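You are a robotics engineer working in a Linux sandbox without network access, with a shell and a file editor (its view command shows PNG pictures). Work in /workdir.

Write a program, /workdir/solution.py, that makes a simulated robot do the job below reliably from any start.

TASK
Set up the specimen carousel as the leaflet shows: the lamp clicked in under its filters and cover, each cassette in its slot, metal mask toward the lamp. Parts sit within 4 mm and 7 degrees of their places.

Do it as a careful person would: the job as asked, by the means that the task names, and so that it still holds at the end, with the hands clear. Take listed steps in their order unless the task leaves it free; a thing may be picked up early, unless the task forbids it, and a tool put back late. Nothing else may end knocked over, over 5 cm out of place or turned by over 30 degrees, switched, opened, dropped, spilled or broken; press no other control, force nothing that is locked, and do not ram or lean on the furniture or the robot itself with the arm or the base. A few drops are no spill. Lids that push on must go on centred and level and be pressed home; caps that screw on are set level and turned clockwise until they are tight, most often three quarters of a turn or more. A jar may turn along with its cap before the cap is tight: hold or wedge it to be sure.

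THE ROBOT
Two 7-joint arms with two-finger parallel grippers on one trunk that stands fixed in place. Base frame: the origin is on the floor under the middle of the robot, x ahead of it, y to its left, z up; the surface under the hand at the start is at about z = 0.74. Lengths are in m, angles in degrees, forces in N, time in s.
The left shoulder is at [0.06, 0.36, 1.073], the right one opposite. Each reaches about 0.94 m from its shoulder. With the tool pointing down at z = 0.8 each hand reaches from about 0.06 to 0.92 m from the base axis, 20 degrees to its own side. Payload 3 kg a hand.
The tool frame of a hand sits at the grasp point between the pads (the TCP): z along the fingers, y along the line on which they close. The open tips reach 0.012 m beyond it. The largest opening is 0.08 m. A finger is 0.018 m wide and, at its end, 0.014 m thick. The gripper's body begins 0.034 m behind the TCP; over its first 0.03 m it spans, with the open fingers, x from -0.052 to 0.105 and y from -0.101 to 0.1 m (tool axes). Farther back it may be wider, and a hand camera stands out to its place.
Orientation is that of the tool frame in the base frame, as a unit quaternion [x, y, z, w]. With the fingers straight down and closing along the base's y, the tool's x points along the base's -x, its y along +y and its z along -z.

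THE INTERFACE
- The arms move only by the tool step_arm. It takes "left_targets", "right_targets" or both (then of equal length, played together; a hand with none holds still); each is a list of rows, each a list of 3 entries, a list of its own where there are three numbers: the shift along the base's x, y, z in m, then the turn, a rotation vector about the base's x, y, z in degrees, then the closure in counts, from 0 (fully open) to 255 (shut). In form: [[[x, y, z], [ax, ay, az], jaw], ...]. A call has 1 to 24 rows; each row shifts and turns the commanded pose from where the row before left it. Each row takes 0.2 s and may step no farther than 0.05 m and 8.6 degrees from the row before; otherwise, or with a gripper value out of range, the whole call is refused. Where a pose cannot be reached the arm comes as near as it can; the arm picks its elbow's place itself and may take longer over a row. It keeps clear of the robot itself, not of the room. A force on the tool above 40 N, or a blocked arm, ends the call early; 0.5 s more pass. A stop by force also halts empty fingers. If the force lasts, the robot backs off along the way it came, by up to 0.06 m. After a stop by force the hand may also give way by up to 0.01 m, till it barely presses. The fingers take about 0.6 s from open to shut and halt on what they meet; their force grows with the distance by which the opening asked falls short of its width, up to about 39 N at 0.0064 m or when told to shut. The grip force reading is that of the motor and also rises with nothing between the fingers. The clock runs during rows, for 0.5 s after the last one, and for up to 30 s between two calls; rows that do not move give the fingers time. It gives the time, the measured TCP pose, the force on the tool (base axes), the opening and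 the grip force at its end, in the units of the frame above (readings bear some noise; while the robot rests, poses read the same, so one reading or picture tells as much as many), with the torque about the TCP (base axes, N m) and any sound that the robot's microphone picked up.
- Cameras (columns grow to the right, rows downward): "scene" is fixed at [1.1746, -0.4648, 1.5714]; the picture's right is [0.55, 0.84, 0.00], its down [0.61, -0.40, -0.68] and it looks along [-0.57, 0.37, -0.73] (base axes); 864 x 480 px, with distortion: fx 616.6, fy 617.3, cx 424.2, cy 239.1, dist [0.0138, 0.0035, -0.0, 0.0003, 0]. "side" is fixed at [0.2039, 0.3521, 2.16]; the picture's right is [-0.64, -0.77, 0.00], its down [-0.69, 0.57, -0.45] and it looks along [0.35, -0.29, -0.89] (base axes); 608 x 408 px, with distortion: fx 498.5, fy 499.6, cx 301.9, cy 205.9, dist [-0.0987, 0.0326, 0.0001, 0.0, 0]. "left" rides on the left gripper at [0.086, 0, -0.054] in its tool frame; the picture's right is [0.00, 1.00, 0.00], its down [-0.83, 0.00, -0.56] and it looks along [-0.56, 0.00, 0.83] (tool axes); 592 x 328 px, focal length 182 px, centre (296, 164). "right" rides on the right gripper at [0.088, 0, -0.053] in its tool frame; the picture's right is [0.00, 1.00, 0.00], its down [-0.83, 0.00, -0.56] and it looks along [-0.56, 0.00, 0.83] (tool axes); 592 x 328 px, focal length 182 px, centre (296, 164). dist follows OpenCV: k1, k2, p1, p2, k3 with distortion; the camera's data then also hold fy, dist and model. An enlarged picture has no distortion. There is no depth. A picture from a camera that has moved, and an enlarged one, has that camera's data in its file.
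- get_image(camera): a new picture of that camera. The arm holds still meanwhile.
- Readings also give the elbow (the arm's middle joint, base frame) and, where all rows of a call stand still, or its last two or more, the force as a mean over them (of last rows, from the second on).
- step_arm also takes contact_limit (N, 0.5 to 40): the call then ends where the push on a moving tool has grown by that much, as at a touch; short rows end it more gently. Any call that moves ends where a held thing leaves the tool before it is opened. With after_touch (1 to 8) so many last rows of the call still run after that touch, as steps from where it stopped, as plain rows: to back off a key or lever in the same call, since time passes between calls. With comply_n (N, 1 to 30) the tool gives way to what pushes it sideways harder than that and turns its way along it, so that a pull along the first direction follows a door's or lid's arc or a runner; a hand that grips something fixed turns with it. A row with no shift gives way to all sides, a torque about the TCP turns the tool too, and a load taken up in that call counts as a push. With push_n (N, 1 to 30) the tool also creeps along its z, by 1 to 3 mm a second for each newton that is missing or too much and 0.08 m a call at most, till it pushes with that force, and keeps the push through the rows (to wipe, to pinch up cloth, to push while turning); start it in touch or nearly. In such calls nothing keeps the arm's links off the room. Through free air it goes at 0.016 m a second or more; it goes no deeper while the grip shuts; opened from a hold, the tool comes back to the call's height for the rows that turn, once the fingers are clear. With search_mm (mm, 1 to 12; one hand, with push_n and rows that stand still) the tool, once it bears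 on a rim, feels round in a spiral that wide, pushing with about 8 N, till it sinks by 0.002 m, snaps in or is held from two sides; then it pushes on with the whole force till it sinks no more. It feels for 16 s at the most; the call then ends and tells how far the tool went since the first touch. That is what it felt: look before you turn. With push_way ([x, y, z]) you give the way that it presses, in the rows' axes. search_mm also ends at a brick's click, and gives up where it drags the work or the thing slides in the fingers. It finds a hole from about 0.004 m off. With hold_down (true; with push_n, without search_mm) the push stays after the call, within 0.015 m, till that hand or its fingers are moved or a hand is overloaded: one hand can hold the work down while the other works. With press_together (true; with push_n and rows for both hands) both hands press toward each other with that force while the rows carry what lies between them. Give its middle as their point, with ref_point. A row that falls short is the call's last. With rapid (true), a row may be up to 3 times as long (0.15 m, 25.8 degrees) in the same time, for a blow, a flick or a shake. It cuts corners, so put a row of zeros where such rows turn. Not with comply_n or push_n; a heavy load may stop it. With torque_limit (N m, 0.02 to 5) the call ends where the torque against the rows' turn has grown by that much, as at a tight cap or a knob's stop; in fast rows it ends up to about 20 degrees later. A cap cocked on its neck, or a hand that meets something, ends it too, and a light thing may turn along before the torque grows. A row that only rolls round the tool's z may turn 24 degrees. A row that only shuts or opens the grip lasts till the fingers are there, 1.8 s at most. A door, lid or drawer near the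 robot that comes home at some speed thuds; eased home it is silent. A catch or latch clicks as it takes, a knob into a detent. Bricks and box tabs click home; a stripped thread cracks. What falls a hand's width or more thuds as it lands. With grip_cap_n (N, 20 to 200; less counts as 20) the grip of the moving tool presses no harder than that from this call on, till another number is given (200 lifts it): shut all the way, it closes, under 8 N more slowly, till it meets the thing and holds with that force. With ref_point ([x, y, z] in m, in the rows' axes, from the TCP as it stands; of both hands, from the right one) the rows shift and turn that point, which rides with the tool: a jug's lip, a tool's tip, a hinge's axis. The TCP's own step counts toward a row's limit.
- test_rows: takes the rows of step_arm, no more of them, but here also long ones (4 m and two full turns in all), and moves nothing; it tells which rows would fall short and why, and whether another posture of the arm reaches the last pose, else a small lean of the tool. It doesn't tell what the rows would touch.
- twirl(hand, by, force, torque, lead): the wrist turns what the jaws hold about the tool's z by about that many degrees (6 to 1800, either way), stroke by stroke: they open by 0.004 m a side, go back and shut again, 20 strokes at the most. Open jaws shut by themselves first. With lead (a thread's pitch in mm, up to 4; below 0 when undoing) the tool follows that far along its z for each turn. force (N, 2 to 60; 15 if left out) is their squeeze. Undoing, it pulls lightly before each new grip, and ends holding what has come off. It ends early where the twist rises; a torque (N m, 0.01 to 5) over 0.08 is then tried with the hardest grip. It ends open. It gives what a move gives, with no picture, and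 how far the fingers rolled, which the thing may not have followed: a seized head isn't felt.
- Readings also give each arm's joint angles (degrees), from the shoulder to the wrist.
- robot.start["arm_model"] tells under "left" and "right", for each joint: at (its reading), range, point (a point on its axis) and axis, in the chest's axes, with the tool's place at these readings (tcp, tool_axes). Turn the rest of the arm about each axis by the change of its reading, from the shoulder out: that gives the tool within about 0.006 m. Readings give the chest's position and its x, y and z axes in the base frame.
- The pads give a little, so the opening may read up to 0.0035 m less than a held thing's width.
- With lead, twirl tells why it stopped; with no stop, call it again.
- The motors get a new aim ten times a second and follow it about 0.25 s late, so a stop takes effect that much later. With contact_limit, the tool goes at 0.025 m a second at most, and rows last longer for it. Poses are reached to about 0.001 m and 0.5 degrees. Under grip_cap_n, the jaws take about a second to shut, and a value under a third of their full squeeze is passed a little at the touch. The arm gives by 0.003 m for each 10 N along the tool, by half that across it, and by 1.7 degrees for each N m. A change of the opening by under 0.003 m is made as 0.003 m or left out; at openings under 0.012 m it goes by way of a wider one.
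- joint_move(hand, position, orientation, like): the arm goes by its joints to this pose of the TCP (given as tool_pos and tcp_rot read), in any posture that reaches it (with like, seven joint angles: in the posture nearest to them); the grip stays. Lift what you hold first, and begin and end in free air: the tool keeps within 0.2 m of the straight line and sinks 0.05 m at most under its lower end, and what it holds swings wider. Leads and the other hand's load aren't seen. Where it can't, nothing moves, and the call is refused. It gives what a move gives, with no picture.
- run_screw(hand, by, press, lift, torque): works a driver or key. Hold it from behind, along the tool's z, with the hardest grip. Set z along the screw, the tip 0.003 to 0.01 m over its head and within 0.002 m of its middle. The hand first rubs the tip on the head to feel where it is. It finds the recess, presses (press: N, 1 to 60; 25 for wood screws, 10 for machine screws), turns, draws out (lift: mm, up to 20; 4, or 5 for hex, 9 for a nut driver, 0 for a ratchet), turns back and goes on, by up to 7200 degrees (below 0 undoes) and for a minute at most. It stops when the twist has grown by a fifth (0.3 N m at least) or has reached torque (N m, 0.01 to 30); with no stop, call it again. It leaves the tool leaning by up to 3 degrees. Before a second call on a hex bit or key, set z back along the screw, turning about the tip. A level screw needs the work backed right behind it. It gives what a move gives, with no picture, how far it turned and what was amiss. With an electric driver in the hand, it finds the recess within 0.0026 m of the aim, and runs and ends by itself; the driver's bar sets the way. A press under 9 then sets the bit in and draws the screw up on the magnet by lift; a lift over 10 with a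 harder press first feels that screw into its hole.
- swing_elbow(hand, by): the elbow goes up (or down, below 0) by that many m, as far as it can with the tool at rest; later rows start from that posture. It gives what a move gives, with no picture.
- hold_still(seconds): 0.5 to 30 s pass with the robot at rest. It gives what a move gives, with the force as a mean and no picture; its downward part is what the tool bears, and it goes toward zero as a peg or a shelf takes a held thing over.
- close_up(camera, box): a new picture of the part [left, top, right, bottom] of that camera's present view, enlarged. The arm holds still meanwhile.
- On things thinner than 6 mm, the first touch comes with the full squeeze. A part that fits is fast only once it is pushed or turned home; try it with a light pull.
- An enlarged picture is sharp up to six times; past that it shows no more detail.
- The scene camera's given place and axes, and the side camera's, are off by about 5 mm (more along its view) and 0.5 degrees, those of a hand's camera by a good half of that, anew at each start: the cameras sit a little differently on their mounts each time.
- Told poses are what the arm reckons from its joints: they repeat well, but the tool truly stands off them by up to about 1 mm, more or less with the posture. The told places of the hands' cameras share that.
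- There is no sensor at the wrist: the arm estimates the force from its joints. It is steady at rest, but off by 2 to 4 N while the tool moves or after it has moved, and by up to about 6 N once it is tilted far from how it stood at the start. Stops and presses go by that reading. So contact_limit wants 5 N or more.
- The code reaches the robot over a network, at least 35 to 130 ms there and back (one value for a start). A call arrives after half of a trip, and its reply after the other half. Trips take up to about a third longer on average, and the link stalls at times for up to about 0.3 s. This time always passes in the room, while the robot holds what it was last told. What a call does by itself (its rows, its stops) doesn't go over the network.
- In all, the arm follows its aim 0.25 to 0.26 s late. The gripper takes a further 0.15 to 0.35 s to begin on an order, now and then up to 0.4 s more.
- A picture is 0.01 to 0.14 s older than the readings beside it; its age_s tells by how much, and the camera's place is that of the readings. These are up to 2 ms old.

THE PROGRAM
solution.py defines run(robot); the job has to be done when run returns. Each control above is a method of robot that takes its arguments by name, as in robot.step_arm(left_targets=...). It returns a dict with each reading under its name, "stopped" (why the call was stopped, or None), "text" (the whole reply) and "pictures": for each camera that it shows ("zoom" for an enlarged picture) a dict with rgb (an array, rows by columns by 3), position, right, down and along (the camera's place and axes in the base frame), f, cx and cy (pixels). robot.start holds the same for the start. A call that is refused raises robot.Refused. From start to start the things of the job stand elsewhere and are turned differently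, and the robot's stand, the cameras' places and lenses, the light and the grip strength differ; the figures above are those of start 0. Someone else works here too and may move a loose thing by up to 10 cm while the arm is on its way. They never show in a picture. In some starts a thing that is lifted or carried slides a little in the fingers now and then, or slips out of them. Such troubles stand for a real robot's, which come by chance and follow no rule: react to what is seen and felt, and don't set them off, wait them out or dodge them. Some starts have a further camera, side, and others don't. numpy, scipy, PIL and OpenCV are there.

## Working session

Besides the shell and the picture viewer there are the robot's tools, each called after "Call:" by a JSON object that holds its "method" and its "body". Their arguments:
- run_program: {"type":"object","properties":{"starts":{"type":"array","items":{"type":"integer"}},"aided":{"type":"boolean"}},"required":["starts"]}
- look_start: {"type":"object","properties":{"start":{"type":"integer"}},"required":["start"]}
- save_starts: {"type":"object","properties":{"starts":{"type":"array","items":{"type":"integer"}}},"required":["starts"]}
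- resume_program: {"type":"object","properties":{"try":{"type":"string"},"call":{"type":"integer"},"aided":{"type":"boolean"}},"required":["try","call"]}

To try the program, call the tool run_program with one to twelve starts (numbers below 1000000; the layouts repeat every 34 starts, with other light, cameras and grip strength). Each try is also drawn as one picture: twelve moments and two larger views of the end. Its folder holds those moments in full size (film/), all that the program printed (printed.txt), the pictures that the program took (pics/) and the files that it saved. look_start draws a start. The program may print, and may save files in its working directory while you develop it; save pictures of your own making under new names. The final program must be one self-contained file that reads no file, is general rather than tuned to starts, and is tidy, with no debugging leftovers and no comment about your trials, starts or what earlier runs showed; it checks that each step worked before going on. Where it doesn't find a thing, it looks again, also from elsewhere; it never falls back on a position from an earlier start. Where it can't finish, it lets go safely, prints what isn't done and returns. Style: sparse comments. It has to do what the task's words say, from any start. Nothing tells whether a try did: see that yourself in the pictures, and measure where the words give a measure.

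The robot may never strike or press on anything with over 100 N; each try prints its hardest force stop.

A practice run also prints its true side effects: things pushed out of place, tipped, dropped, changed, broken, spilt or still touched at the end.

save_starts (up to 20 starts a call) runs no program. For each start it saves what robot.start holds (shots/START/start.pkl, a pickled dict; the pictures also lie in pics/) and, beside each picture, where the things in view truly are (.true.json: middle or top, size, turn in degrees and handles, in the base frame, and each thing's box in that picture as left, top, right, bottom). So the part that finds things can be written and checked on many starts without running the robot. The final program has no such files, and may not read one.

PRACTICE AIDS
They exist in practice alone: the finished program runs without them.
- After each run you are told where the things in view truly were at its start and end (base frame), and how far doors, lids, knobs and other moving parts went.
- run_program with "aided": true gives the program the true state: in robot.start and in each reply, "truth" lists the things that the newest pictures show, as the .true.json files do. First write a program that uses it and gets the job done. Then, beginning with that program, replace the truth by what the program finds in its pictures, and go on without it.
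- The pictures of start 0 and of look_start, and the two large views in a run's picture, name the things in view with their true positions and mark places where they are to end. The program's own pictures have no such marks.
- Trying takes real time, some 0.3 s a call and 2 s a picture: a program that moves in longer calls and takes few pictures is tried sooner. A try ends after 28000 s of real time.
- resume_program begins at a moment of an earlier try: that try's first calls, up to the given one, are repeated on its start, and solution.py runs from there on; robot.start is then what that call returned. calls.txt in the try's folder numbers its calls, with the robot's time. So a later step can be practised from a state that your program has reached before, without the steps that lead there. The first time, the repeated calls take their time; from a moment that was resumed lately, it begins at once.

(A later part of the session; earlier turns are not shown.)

View /workdir/v/a.png

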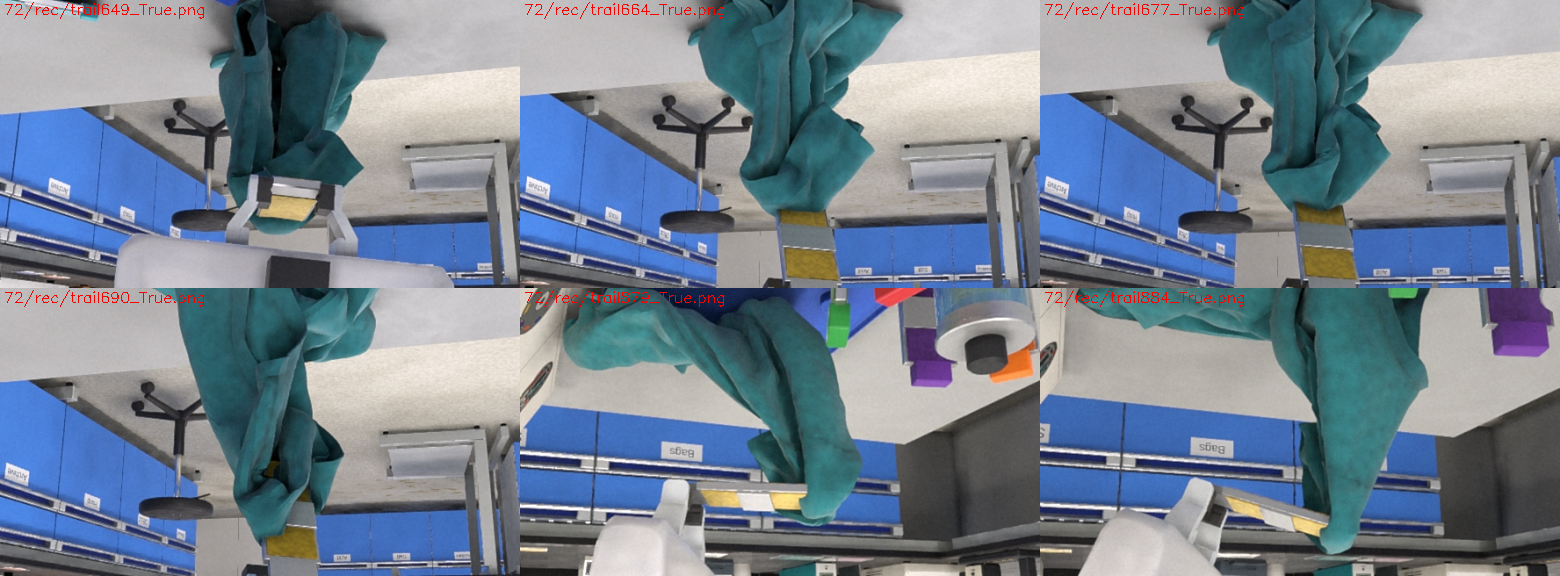

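```bash
cd /workdir && cat solution.py && wc -l src/*.py
```

```text
import sys; sys.path.insert(0,'/workdir')
import dev
def run(robot): dev.run(robot,cap=14)
   155 src/a_geometry.py
   271 src/b_arm.py
   348 src/c_shapes.py
   125 src/d_camera.py
   303 src/e_vision.py
   263 src/f_plan.py
   878 src/g_job.py
  2343 total
```

```bash
cd /workdir && cat src/g_job.py
```

```text
# ---------------------------------------------------------------- the job

# the leaflet: the cassettes counterclockwise from the red pointer, and the order in which they go in
RING = ("black", "red", "green", "yellow", "purple", "orange", "blue", "pink", "teal")
ORDER = ("green", "red", "black", "orange", "purple", "yellow", "teal", "pink", "blue")
TRIES = 8


def blanket(height):
    return box((300, 1400), 1200, (0, height / MM))


class Job:
    def __init__(self, robot):
        self.arms = left, right = [Arm(robot, name) for name in ("left", "right")]
        left.other, right.other = right, left
        self.carousel = Part("carousel", carousel_shape())
        self.leaflet = Part("leaflet", leaflet_shape())
        self.rack = Part("rack", rack_shape())
        self.tower = [Part("lamp", lamp_shape(), pose(44 * MM * Z), 14, push=20),
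                      Part("narrow filter", filter_shape("amber", 16.4, 95), pose(42 * MM * Z), 16),
                      Part("wide filter", filter_shape("sky", 25.5, 113), pose(34 * MM * Z), 9),
                      Part("cover", cover_shape(), pose(139 * MM * Z), 8)]
        self.cassettes = [Part(colour + " cassette", cassette_shape(colour),
                               SLOTS[RING.index(colour)] @ pose(34 * MM * Z) @ turn(Z, 180), 16) for colour in ORDER]
        self.parts = self.tower + self.cassettes
        self.things = [self.carousel, self.leaflet, self.rack] + self.parts
        self.cloth, self.ground = join(), np.zeros((2, *GRID.shape[:2]))
        self.surveys = 0

    # ------------------------------------------------------------ getting about

    def loose(self, *but):
        held = [arm.held for arm in self.arms]
        return [part for part in self.parts if part.pose is not None and not part.seated and part not in [*held, *but]]

    def known(self, *but):
        return [thing for thing in self.things if thing.sure and thing not in but]

    def obstacles(self, *but):
        but = [arm.held for arm in self.arms] + list(but)
        return join(TABLE_TOP, *[thing.boxes for thing in self.things if thing not in but])

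    def airspace(self):
        """What a hand keeps clear of on its way; it stays high until the tall things are found."""
        tall = self.carousel.sure and self.leaflet.pose is not None
        return join(self.obstacles(), blanket(TABLE + (0.04 if self.surveys and tall else 0.14 if tall else 0.28)))

    def go(self, arm, q):
        """Brings the arm to a posture, with the other arm out of the way unless that holds something."""
        if not arm.other.held:
            self.park(arm.other)
        if not self.travel(arm, q):
            arm.shift(Z * np.clip(TABLE + 0.4 - arm.tool[2, 3], 0, 0.05))
            if not self.travel(arm, q):
                raise Trouble(f"no clear way for the {arm.name} arm")

    def travel(self, arm, q):
        if np.abs(q - arm.q).max() < 0.01:
            return True
        for count in (12, 50):
            route = arm.route(q, join(self.airspace(), arm.other.boxes()), count)
            if route is not None:
                for posture in route:
                    arm.swing_to(posture)
                return True
        return False

    def park(self, arm):
        rest = np.r_[arm.rest[:6], np.clip(arm.q[6], -1.2, 1.2)]
        if np.abs(rest - arm.q).max() > 0.1 and not self.travel(arm, rest):
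            arm.shift(0.05 * Z)
            self.travel(arm, rest)

    def withdraw(self):
        """After a mishap: opens the empty hands and draws them back from whatever they are near."""
        for arm in self.arms:
            try:
                if arm.shut and not arm.held:
                    arm.release()
                if clearance(arm.boxes(), join(self.airspace(), arm.other.boxes()))[0] < 0.015:
                    arm.line(raised(arm.tool, 0.05) if arm.held else backed(arm.tool, 0.05), touch=15)
            except Trouble as trouble:
                print(trouble)

    # ------------------------------------------------------------ looking

    def in_the_way(self, arm):
        return join(arm.tool @ hand_boxes(arm.opening), arm.other.boxes(rigid=hand_boxes(arm.other.opening)))

    def look(self, arm, *points):
        return arm.camera.shoot(np.vstack(points), self.in_the_way(arm))

    def face(self, arm, point, towards, tilt, distance, lift=20):
        """Brings the camera to look at a point from above; whether that could be done."""
        along = heading(towards) * np.sin(np.radians(tilt)) - Z * np.cos(np.radians(tilt))
        axes = aligned(along, -heading(towards)) @ turn(Y, lift)[:3, :3]
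        tool = pose(point - distance * along - axes @ arm.camera.mount[:3, 3], axes)
        postures, cost = follow(arm, [tool[None]], hand_boxes(arm.opening), self.airspace(), 0.015)
        try:
            if np.isfinite(cost[0]):
                self.go(arm, postures[0, 0])
        except Trouble as trouble:
            print(trouble)
            return False
        return np.isfinite(cost[0])

    def ring(self, arm, centre, distance=0.46):
        """Pictures of the table from four sides; from other sides each time."""
        turned = (37 * self.surveys + 45) % 90 - 45
        centre = np.r_[min(centre[0], 0.68), centre[1], TABLE + 0.01]
        return [arm.camera.panorama(self.in_the_way(arm)) for towards in (80, 0, -90, -180)
                if self.face(arm, centre, (towards + turned) * arm.side, 24, distance)]

    def rings(self):
        return [view for arm in self.arms if not arm.held for view in self.ring(arm, (0.63, 0.23 * arm.side))]

    def set_carousel(self, at):
        self.carousel.place(pose(np.r_[at[:2, 3], TABLE]) @ turn(Z, azimuth(at[:3, 0])))
        for part in self.parts:
            if part.seated:
                part.place(self.carousel.pose @ part.seat)

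    def calibrate(self, views):
        """Finds how the cameras truly sit on the hands, from near views of the carousel."""
        views = list(views)
        for arm in self.arms[::-1]:
            for towards, tilt in ((-150, 30), (-45, 40), (60, 30)):
                if self.face(arm, self.carousel.middle, towards * arm.side, tilt, 0.25):
                    views.append(self.look(arm, self.carousel.middle + CUBE * (0.08, 0.08, 0.01)))
        self.set_carousel(Fit(self.carousel.shape, self.carousel.pose, views, join(), UPRIGHT,
                              reaches=(7, 5, 4, 3, 2, 1.2, 0.8), cameras=[arm.camera for arm in self.arms]).pose)

    def begin(self):
        for arm in self.arms:
            arm.shift(Z * max(0, TABLE + 0.34 - arm.tool[2, 3]))
        views = []
        for self.surveys in range(3):
            views += self.rings()
            for arm in self.arms:
                arm.camera.balance([view for view in views if view.camera is arm.camera])
            self.seek([self.carousel, self.leaflet], views, rough)
            if self.carousel.sure and self.leaflet.sure:
                break
        self.surveys = 0
        if self.carousel.sure:
            self.calibrate(views)
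            if self.leaflet.sure:
                self.leaflet.place(Fit(self.leaflet.shape, self.leaflet.pose, views, join(), UPRIGHT).pose)
            self.seek([self.leaflet], views)
            self.take_stock(views)

    def seek(self, things, views, least=possible):
        """Searches the views for those of the things whose place isn't known; the clearest are settled first."""
        for count, good in ((8000, certain), (24000, certain), (24000, likely), (8000, least)):
            for thing in things:
                if thing is self.rack:
                    self.seek_rack(views, count)
                elif not thing.sure and (good is not possible or thing in self.parts):
                    fit = self.likeliest(thing, views, count, good is possible)
                    if fit and good(fit):
                        (self.set_carousel if thing is self.carousel else thing.place)(fit.pose)

    def likeliest(self, thing, views, count, last_resort):
        """The best fit of a thing. As a last resort false leads are left out, and piles are searched closely."""
        best, ghosts = None, thing.ghosts if last_resort else ()
        piles = [around(other.middle, reach) for other in self.loose(thing) for reach in (0.04, 0.06)
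                 if last_resort and other in self.cassettes and not other.stands and other.middle[2] > TABLE + 0.017]
        for shape in thing.shape.guises:
            hints, areas = join([] if thing.pose is None else thing.pose), [AREA]
            if thing in self.cassettes and shape.upright and self.rack.sure:
                hints = join(hints, self.rack.pose @ RACK_STANDS)
            if thing in self.cassettes and not shape.upright:
                areas += piles
            if not best or best.merit < 0.2:
                finder = Finder(shape, views, self.known())
                fits = [finder.anywhere(area, count, ghosts, hints) for area in areas]
                best = max(filter(None, [best] + fits), key=lambda fit: fit.merit, default=None)
        return best

    def seek_rack(self, views, count):
        """The rack is the blue tray among the cassettes."""
        middles = [part.middle for part in self.loose() if part in self.cassettes]
        if middles and not self.rack.sure:
            middle = np.median(middles, 0) if self.rack.pose is None else self.rack.middle
            fit = Finder(self.rack.shape, views, self.known()).anywhere(around(middle, 0.2), count)
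            if fit and fit.quality > 0.25:
                self.rack.place(fit.pose)

    def recheck(self, thing, views):
        """Follows a thing that may have shifted, if the views show it."""
        fit = Finder(thing.looks, views, self.known(thing)).near(thing.pose)
        if not borne_out(fit):
            thing.sure = thing.sure and fit.count <= 120 * len(views) ** 0.5
        elif len(views) > 1 or thing.off(fit.pose, 2 * MM if thing is self.rack else 3 * MM, 4):
            thing.place(fit.pose)

    def take_stock(self, views):
        colours = table_colours(views)
        self.ground = np.where(np.isnan(colours), self.ground, colours)
        self.cloth = cloth_boxes(self.ground[0])
        for thing in self.loose() + [self.rack]:
            if thing.sure:
                self.recheck(thing, views)
        held = [arm.held for arm in self.arms]
        order = [self.carousel] + self.cassettes[:-1] + self.tower + self.cassettes[-1:] + [self.rack]
        self.seek([thing for thing in order if thing not in held], views)
        self.surveys += 1

    def look_for(self, thing):
        """Looks round where a thing was last, then over the whole table."""
        free = [arm for arm in self.arms if not arm.held]
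        for arm in self.arms:
            if arm.held:
                self.park(arm)
        if thing.last_seen is not None:
            arm = max(free, key=lambda arm: arm.side * thing.last_seen[1])
            self.take_stock(self.ring(arm, thing.last_seen, 0.38))
        if not thing.sure:
            self.take_stock(self.rings())
        if not thing.sure:
            raise Trouble(f"the {thing.name} wasn't found")

    def sight(self, part, views):
        """Measures a part where it lies."""
        finder = Finder(part.looks, views, self.known(part))
        fit = finder.along(finder.near(part.pose), NEARBY)
        if not borne_out(fit) or fit.latest < 0.4 * fit.quality:
            part.sure = False
            part.ghosts.append(part.pose)
            raise Trouble(f"the {part.name} isn't where it was")
        part.place(fit.pose)

    def sight_load(self, arm, *views):
        """Measures how the hand holds its part, from its own view or the given ones; whether that could be done."""
        part = arm.held
        views = views or [self.look(arm, apply(part.pose, part.shape.corners))]
        fit = Finder(part.shape, views, self.known(part)).in_hand(arm.tool @ arm.taken, arm.tool)
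        seen = fit.quality > (0.08 if part is self.tower[-1] else 0.2)  # the fingers hide most of the cover
        if seen:
            part.place(pose(fit.slips.get(views[0], 0 * Z)) @ fit.pose)
            arm.grip = inverse(arm.tool) @ part.pose
            if len(views) > 1 or part.off(arm.tool @ arm.taken, 3 * MM, 3):
                arm.taken = arm.grip
        return seen

    def confirm_load(self, arm, *views):
        if not self.sight_load(arm, *views):
            arm.check(arm.pause())
            arm.held.sure = False
            raise Trouble(f"the {arm.held.name} can't be made out in the {arm.name} hand")

    def sight_carousel(self, arm, view):
        """The carousel's pose as this view has it."""
        known = self.known(self.carousel, *[part for part in self.parts if part.seated])
        finder = Finder(self.carousel.shape, [view], self.known(self.carousel))
        fit = finder.best([self.carousel.pose], LEVEL)
        if fit.quality < (0.3 if self.carousel.off(fit.pose, 2.5 * MM, 1.5) else 0.18):
            wide = arm.camera.panorama(self.in_the_way(arm))
            fit = Finder(self.carousel.shape, [wide], known).anywhere(around(self.carousel.middle, 0.22))
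            self.carousel.sure = False
            if fit and likely(fit):
                self.set_carousel(fit.pose)
            raise Trouble("the carousel isn't where it was")
        self.set_carousel(fit.pose)
        return fit.pose

    # ------------------------------------------------------------ picking up

    def seating_grips(self, arm, part):
        found = part.shape.grips[part.shape.grips["seats"]]
        found["cost"] += seat_tracks(arm, part, found["tool"], self.carousel.pose @ part.seat, self.obstacles(part))[2]
        return found

    def laying_grips(self, part):
        found = part.shape.grips
        found = found[angle((part.shape.laid[:, None] @ found["tool"])[..., :3, 2], -Z).min(0) < 35]
        return found[found["cost"] < found["cost"].min() + 1.2]

    def plan_pick(self, part, ends, fixed):
        """The best way to pick a part up, so that it gets into one of the arms' end grips:
        the cost, the arm, the grip, the room beside each finger and the postures; or None."""
        found, rooms = approachable(part, fixed, self.cloth)
        too_far = np.all([arm.chain.beyond(part.pose @ found["tool"]) for arm in self.arms], 0)
        best = np.argsort(found["cost"] - 10 * found["seats"] + 100 * too_far)[:250]
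        found, rooms = found[best], rooms[best]
        plans = []
        for arm in self.arms if len(found) else ():
            own, others = ends[arm], ends[arm.other]
            others = others[np.argsort(others["cost"])[:12]]
            same = np.abs(found["tool"][:, None] - own["tool"]).max((2, 3)) < 1e-6
            direct = np.where(same, own["cost"], np.inf).min(1)
            passed = HANDOVER + (crowding(found["tool"], others["tool"], found["width"].max()) + others["cost"]).min(1)
            cost = found["cost"] + np.minimum(DETOUR, np.minimum(direct, passed))
< truncated lines 295-556 >
..., 0.03):
            tool = part.pose @ grip["tool"]
            if distance < BACK:
                taker.line(backed(tool, distance))
            corners = apply(part.pose, part.shape.corners)
            self.confirm_load(giver, self.look(taker, corners), self.look(giver, corners))
            if differ(tool, part.pose @ grip["tool"], 0.012, 12):
                raise Trouble(f"the {part.name} has shifted in the {giver.name} hand")
        tool = part.pose @ grip["tool"]
        taker.line(backed(tool, 0.016))
        taker.line(tool, step=0.004, touch=7)
        for short in (0, 2 * MM, 3.5 * MM):
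            if short:
                taker.line(backed(tool, short))
            if apart(backed(tool, short), taker.tool)[0] < 3 * MM and taker.grasp(grip["width"]):
                break
            taker.set_jaws(grip["width"] + 16 * MM)
        else:
            taker.line(backed(taker.tool))
            part.sure = False
            raise Trouble(f"the {taker.name} hand missed the {part.name}")
        giver.release(6 * MM)
        part.pose = backed(taker.tool, -short) @ inverse(grip["tool"])
        taker.hold(part)
        giver.line(backed(giver.tool), step=0.02)
        corners = apply(part.pose, part.shape.corners)
        self.sight_load(taker, self.look(taker, corners), self.look(giver, corners))
        return True

    def free_spots(self):
        """Bare places on the table, those in both arms' reach first."""
        spots = GRID[11:56:3, 20:-20:3].reshape(-1, 3)
        taken = np.vstack([GRID[self.ground[1] <= 0.5]] + [part.middle for part in self.loose()])
        spots = spots[size(spots[:, None, :2] - taken[:, :2]).min(1) > 0.075]
        room = clearance(pose(spots)[:, None] @ drum(75, (2, 150)), self.obstacles()[1:], 0.05)
        order = np.argsort(size((spots - (0.42, 0, TABLE)) * (1.3, 1, 0)) - 2 * room)
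        return spots[order][room[order] > 0][:60]

    def put_down(self, arm):
        """Puts the held part on a free place; whether there was one."""
        plan = resting_track(arm, self.free_spots(), join(self.obstacles(), self.seats(self.parts)))
        if not plan:
            return False
        (tool, postures), part, grip = plan, arm.held, arm.grip
        self.go(arm, postures[-1])
        if part.sure and self.sight_load(arm) and not differ(grip, arm.grip, 5 * MM, 6):
            arm.line(raised(tool, 0.02))
        if not arm.line(raised(tool, 0.005), step=0.004, touch=6)["stopped"]:
            arm.line(raised(tool, -0.008 if part.shape.is_round else 1.5 * MM), step=0.0012, touch=6)
        arm.release()
        part.place(part.pose)
        arm.line(backed(arm.tool, 0.02), step=0.01)
        arm.shift(0.06 * Z)
        self.sight(part, [self.look(arm, apply(part.pose, part.shape.corners))])
        return True

    def unload(self, arm):
        """Lowers a load that can't be laid down as it should until it touches, over a free place if there is a way."""
        part = arm.held
        tools = join(pose(self.free_spots()[:10] + 0.02 * Z)[:, None] @ turn(Z, np.arange(0, 360, 90)) @ FROM_ABOVE)
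        if len(tools):
            postures, cost = follow(arm, [tools, raised(tools, 0.16)], hand_boxes(0.05), self.obstacles(), 5 * MM)
            cost += travel(arm, postures[:, -1]) + 0.02 * np.arange(len(tools))
            if np.isfinite(cost.min()):
                self.attempt(self.go, arm, postures[cost.argmin(), -1])
        if arm.held:
            arm.shift(Z * (TABLE - arm.tool[2, 3]), step=0.005, touch=6)
            arm.release(0.01)
            part.lose()
            arm.line(backed(arm.tool), touch=15)

    # ------------------------------------------------------------ seating

    def line_up(self, arm, turned):
        """The tool's pose that puts the held part on its seat, from one picture of both."""
        part = arm.held
        place = self.carousel.pose @ part.seat
        view = self.look(arm, apply(part.pose, part.shape.corners), apply(place, CUBE * (0.03, 0.03, 0)),
                         self.carousel.middle + CUBE * (0.04, 0.04, 0))
        self.confirm_load(arm, view)
        goal = self.sight_carousel(arm, view) @ part.seat @ turned @ inverse(arm.grip)
        if size((goal - arm.tool)[:2, 3]) > 0.02 or apart(goal, arm.tool)[1] > 8:
            raise Trouble(f"the {part.name} has shifted in the hand")
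        return goal

    def seat(self, arm):
        """Sets the held part in its place; whether the arm reaches it with this grip."""
        part = arm.held
        (turned,), (postures,), (cost,) = seat_tracks(arm, part, inverse(arm.grip)[None],
                                                      self.carousel.pose @ part.seat, self.obstacles())
        if not np.isfinite(cost) or angle(arm.grip[:3, 2], -Z) > 40:
            return False
        self.go(arm, postures[-1])
        goal = self.line_up(arm, turned)
        hover = (arm.tool - goal)[2, 3]
        arm.line(raised(goal, hover))
        try:
            arm.line(raised(goal, part.mouth + 7 * MM), step=0.005, touch=9)
            for height in (5, 4):
                goal = self.line_up(arm, turned)
                arm.line(raised(goal, part.mouth + height * MM), touch=9)
            self.press_home(arm, goal)
        except Trouble:
            if arm.held:
                arm.shift(Z * (hover - (arm.tool - goal)[2, 3]), step=0.01)
            raise
        self.leave(arm, turned)
        return True

    def leave(self, arm, turned):
        """Lets go of a part on its seat, and sets it upright again if it comes to lean."""
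        part, found = arm.held, arm.held.shape.grips
        grip = found[np.abs(found["tool"] @ arm.grip - np.eye(4)).sum((1, 2)).argmin()]
        for again in (True, True, False):
            place = self.carousel.pose @ part.seat
            goal = place @ turned @ inverse(arm.grip)
            if size((goal - arm.tool)[:2, 3]) > 0.7 * MM and part in self.cassettes:
                arm.line(raised(goal, (arm.tool - goal)[2, 3]), step=0.002, touch=8)
            arm.release()
            arm.line(backed(arm.tool, 0.02), step=0.007)
            arm.shift(0.04 * Z)
            view = self.inspect(arm, part)
            if not (again and self.leans(part)):
                break
            self.close_on(arm, part, grip, [view])
        self.settle(part)

    def leans(self, part):
        place = self.carousel.pose @ part.seat
        return (part in self.cassettes and part.sure and part.off(place, 2.2 * MM, 2.4)
                and not part.off(place, 5.5 * MM, 7))

    def press_home(self, arm, goal):
        part = arm.held

        def to_go():
            return (arm.tool - goal)[2, 3]

        def press(force):
            return arm.line(raised(goal, -(4 + 0.7 * force) * MM), step=0.002, touch=force)["text"]

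        sounds = press(part.push)
        if to_go() > 0.4 * part.mouth:
            part.misses.append(goal)
            if len(part.misses) % 2:
                raise Trouble(f"the {part.name} didn't go in")
            reply = arm.pause(4, push_n=part.push + 3, search_mm=4, push_way=[0, 0, -1])
            arm.check(reply)
            sounds += reply["text"]
        if to_go() > 0.4 * part.mouth:
            part.sure = len(part.misses) % 4 > 0
            raise Trouble(f"the {part.name} didn't go home")
        if part is self.tower[0] and "heard" not in sounds and "heard" not in press(32):
            raise Trouble(f"the {part.name} didn't click in")

    def gauge(self, part, views):
        """Measures how a part stands on its seat."""
        place = self.carousel.pose @ part.seat
        part.place(place)
        finder = Finder(part.looks, views, self.known(part))
        fit = finder.best(place @ turn(Y, np.array([0, -3, 3])), SEATED, place) if part in self.cassettes else None
        if not fit or fit.quality < 0.33:
            other = finder.near(place)
            fit = fit if fit and fit.quality > other.quality - 0.05 else other
        part.place(fit.pose)
        part.sure = fit.quality > 0.2

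    def inspect(self, arm, part):
        """Looks at a part on its seat from near by; gives the view."""
        place = self.carousel.pose @ part.seat
        view = self.look(arm, apply(place, part.shape.corners), self.carousel.middle + CUBE * (0.05, 0.05, 0))
        part.place(place)
        self.sight_carousel(arm, view)
        self.gauge(part, [view])
        return view

    def settle(self, part):
        """Counts a part as seated once it is seen in its place."""
        part.seated = False
        if not part.sure or part.off(self.carousel.pose @ part.seat, 3.8 * MM, 6):
            part.sure = False
            self.look_for(part)
            if part.off(self.carousel.pose @ part.seat, 3.8 * MM, 6):
                raise Trouble(f"the {part.name} doesn't sit right")
        part.place(self.carousel.pose @ part.seat)
        part.seated = True

    def straighten(self, part):
        """Takes a cassette that leans in its slot by the tab, and sets it upright."""
        plans = []
        for arm in self.arms:
            found = part.shape.grips[part.shape.grips["seats"]]
            turned, postures, cost = seat_tracks(arm, part, found["tool"], self.carousel.pose @ part.seat,
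                                                 self.obstacles(part))
            k = (cost + found["cost"]).argmin()
            plans.append((cost[k] + found["cost"][k], arm, found[k], turned[k], postures[k, -1]))
        cost, arm, grip, turned, posture = min(plans, key=lambda plan: plan[0])
        if np.isfinite(cost):
            arm.set_jaws(grip["width"] + 9 * MM)
            self.go(arm, posture)
            part.seated = False
            view = self.inspect(arm, part)
            if not self.leans(part):
                return self.settle(part)
            self.close_on(arm, part, grip, [view])
            self.leave(arm, turned)

    def review(self):
        """Looks the carousel over from above, and sees to the parts that no longer stand as they were left."""
        top, views = self.carousel.middle + 0.1 * Z, []
        for arm, towards in itertools.product(self.arms, (-150, -90, -30, 60)):
            if len(views) < 2 * (1 + self.arms.index(arm)) and self.face(arm, top, towards * arm.side, 18, 0.22):
                views.append(self.look(arm, top + CUBE * (0.09, 0.09, 0.02),
                                       self.carousel.middle + CUBE * (0.07, 0.07, 0)))
        if not views:
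            return
        self.sight_carousel(arm, views[-1])
        doubted = []
        for part in [part for part in self.cassettes + self.tower[-1:] if part.seated]:
            self.gauge(part, views)
            if not part.sure or self.leans(part) or part.off(self.carousel.pose @ part.seat, 3 * MM, 4):
                doubted.append(part)
            part.place(self.carousel.pose @ part.seat)
        for part in doubted:
            part.sure = part in self.cassettes
            self.attempt(self.straighten if part.sure else self.settle, part)

    # ------------------------------------------------------------ the whole

    def move(self, part, waiting=()):
        """Brings a part to its seat, or aside if other parts are waiting for it to be out of their way."""
        if not self.carousel.sure:
            self.look_for(self.carousel)
        laying = self.laying_grips(part)
        ends = {arm: laying if waiting else self.seating_grips(arm, part) for arm in self.arms}
        if not any(arm.held is part for arm in self.arms):
            if not part.sure:
                self.look_for(part)
            self.pick(part, ends, list(waiting))
        for _ in range(4):
            arm, = [arm for arm in self.arms if arm.held is part]
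            if not waiting and self.seat(arm):
                return
            if not waiting and self.hand_over(arm, ends[arm.other]):
                continue
            if self.put_down(arm):
                return
            if not self.hand_over(arm, laying):
                break
        raise Trouble(f"no way on with the {part.name}")

    def let_go(self, keep=None):
        """Puts down what the hands hold."""
        for arm in self.arms:
            if arm.held and not (arm.held is keep and keep.sure):
                arm.layings += 1
                if arm.layings > 2:
                    self.unload(arm)
                else:
                    self.move(arm.held, [self.carousel])

    def seats(self, parts):
        return join(*[self.carousel.pose @ part.seat @ part.shape.boxes for part in parts])

    def make_room(self):
        """Puts aside the parts that would be hard to get at by their turn, when the carousel has filled."""
        for part in self.loose():
            ahead = [other for other in self.parts[:self.parts.index(part)] if not other.seated]
            if ahead and part.sure and not part.stuck and (part.vetted is None or part.off(part.vetted, 8 * MM, 8)):
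                bare, ends = self.obstacles(*self.loose()), dict.fromkeys(self.arms, self.laying_grips(part))
                now, then = [(self.plan_pick(part, ends, fixed) or [30])[0]
                             for fixed in (bare, join(bare, self.seats(ahead)))]
                if then > min(max(now + 1, 4), 9) and (then > now or size(part.middle - self.carousel.middle) < 0.3):
                    self.move(part, [self.carousel])
                else:
                    part.vetted = part.pose

    def attempt(self, step, *arguments):
        try:
            step(*arguments)
        except Trouble as trouble:
            print(trouble)
            self.withdraw()

    def fetch(self, part, tidy):
        self.let_go(keep=part)
        if tidy and not any(arm.held for arm in self.arms):
            self.make_room()
        self.move(part)

    def install(self, part):
        for arm in self.arms:
            arm.chain.shunned.clear()
        for tried in range(TRIES):
            if not part.seated and not part.stuck:
                self.attempt(self.fetch, part, tried < 3)

    def work(self):
        self.begin()
        for _ in range(3):
            missing = [part for part in self.parts if not part.seated and not part.stuck]
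            if self.carousel.pose is None or not missing:
                break
            for part in missing:
                if part not in self.tower or all(other.seated for other in self.tower[:self.tower.index(part)]):
                    self.install(part)
            self.attempt(self.let_go)
            self.attempt(self.review)

    def finish(self):
        self.attempt(self.let_go)
        for arm in self.arms:
            if arm.held:
                self.attempt(self.unload, arm)
            self.attempt(self.park, arm)
        missing = [part.name for part in self.parts if not part.seated]
        print("Not done: " + ", ".join(missing) if missing else "The carousel is set up.")


def run(robot):
    job = Job(robot)
    job.attempt(job.work)
    job.finish()
```

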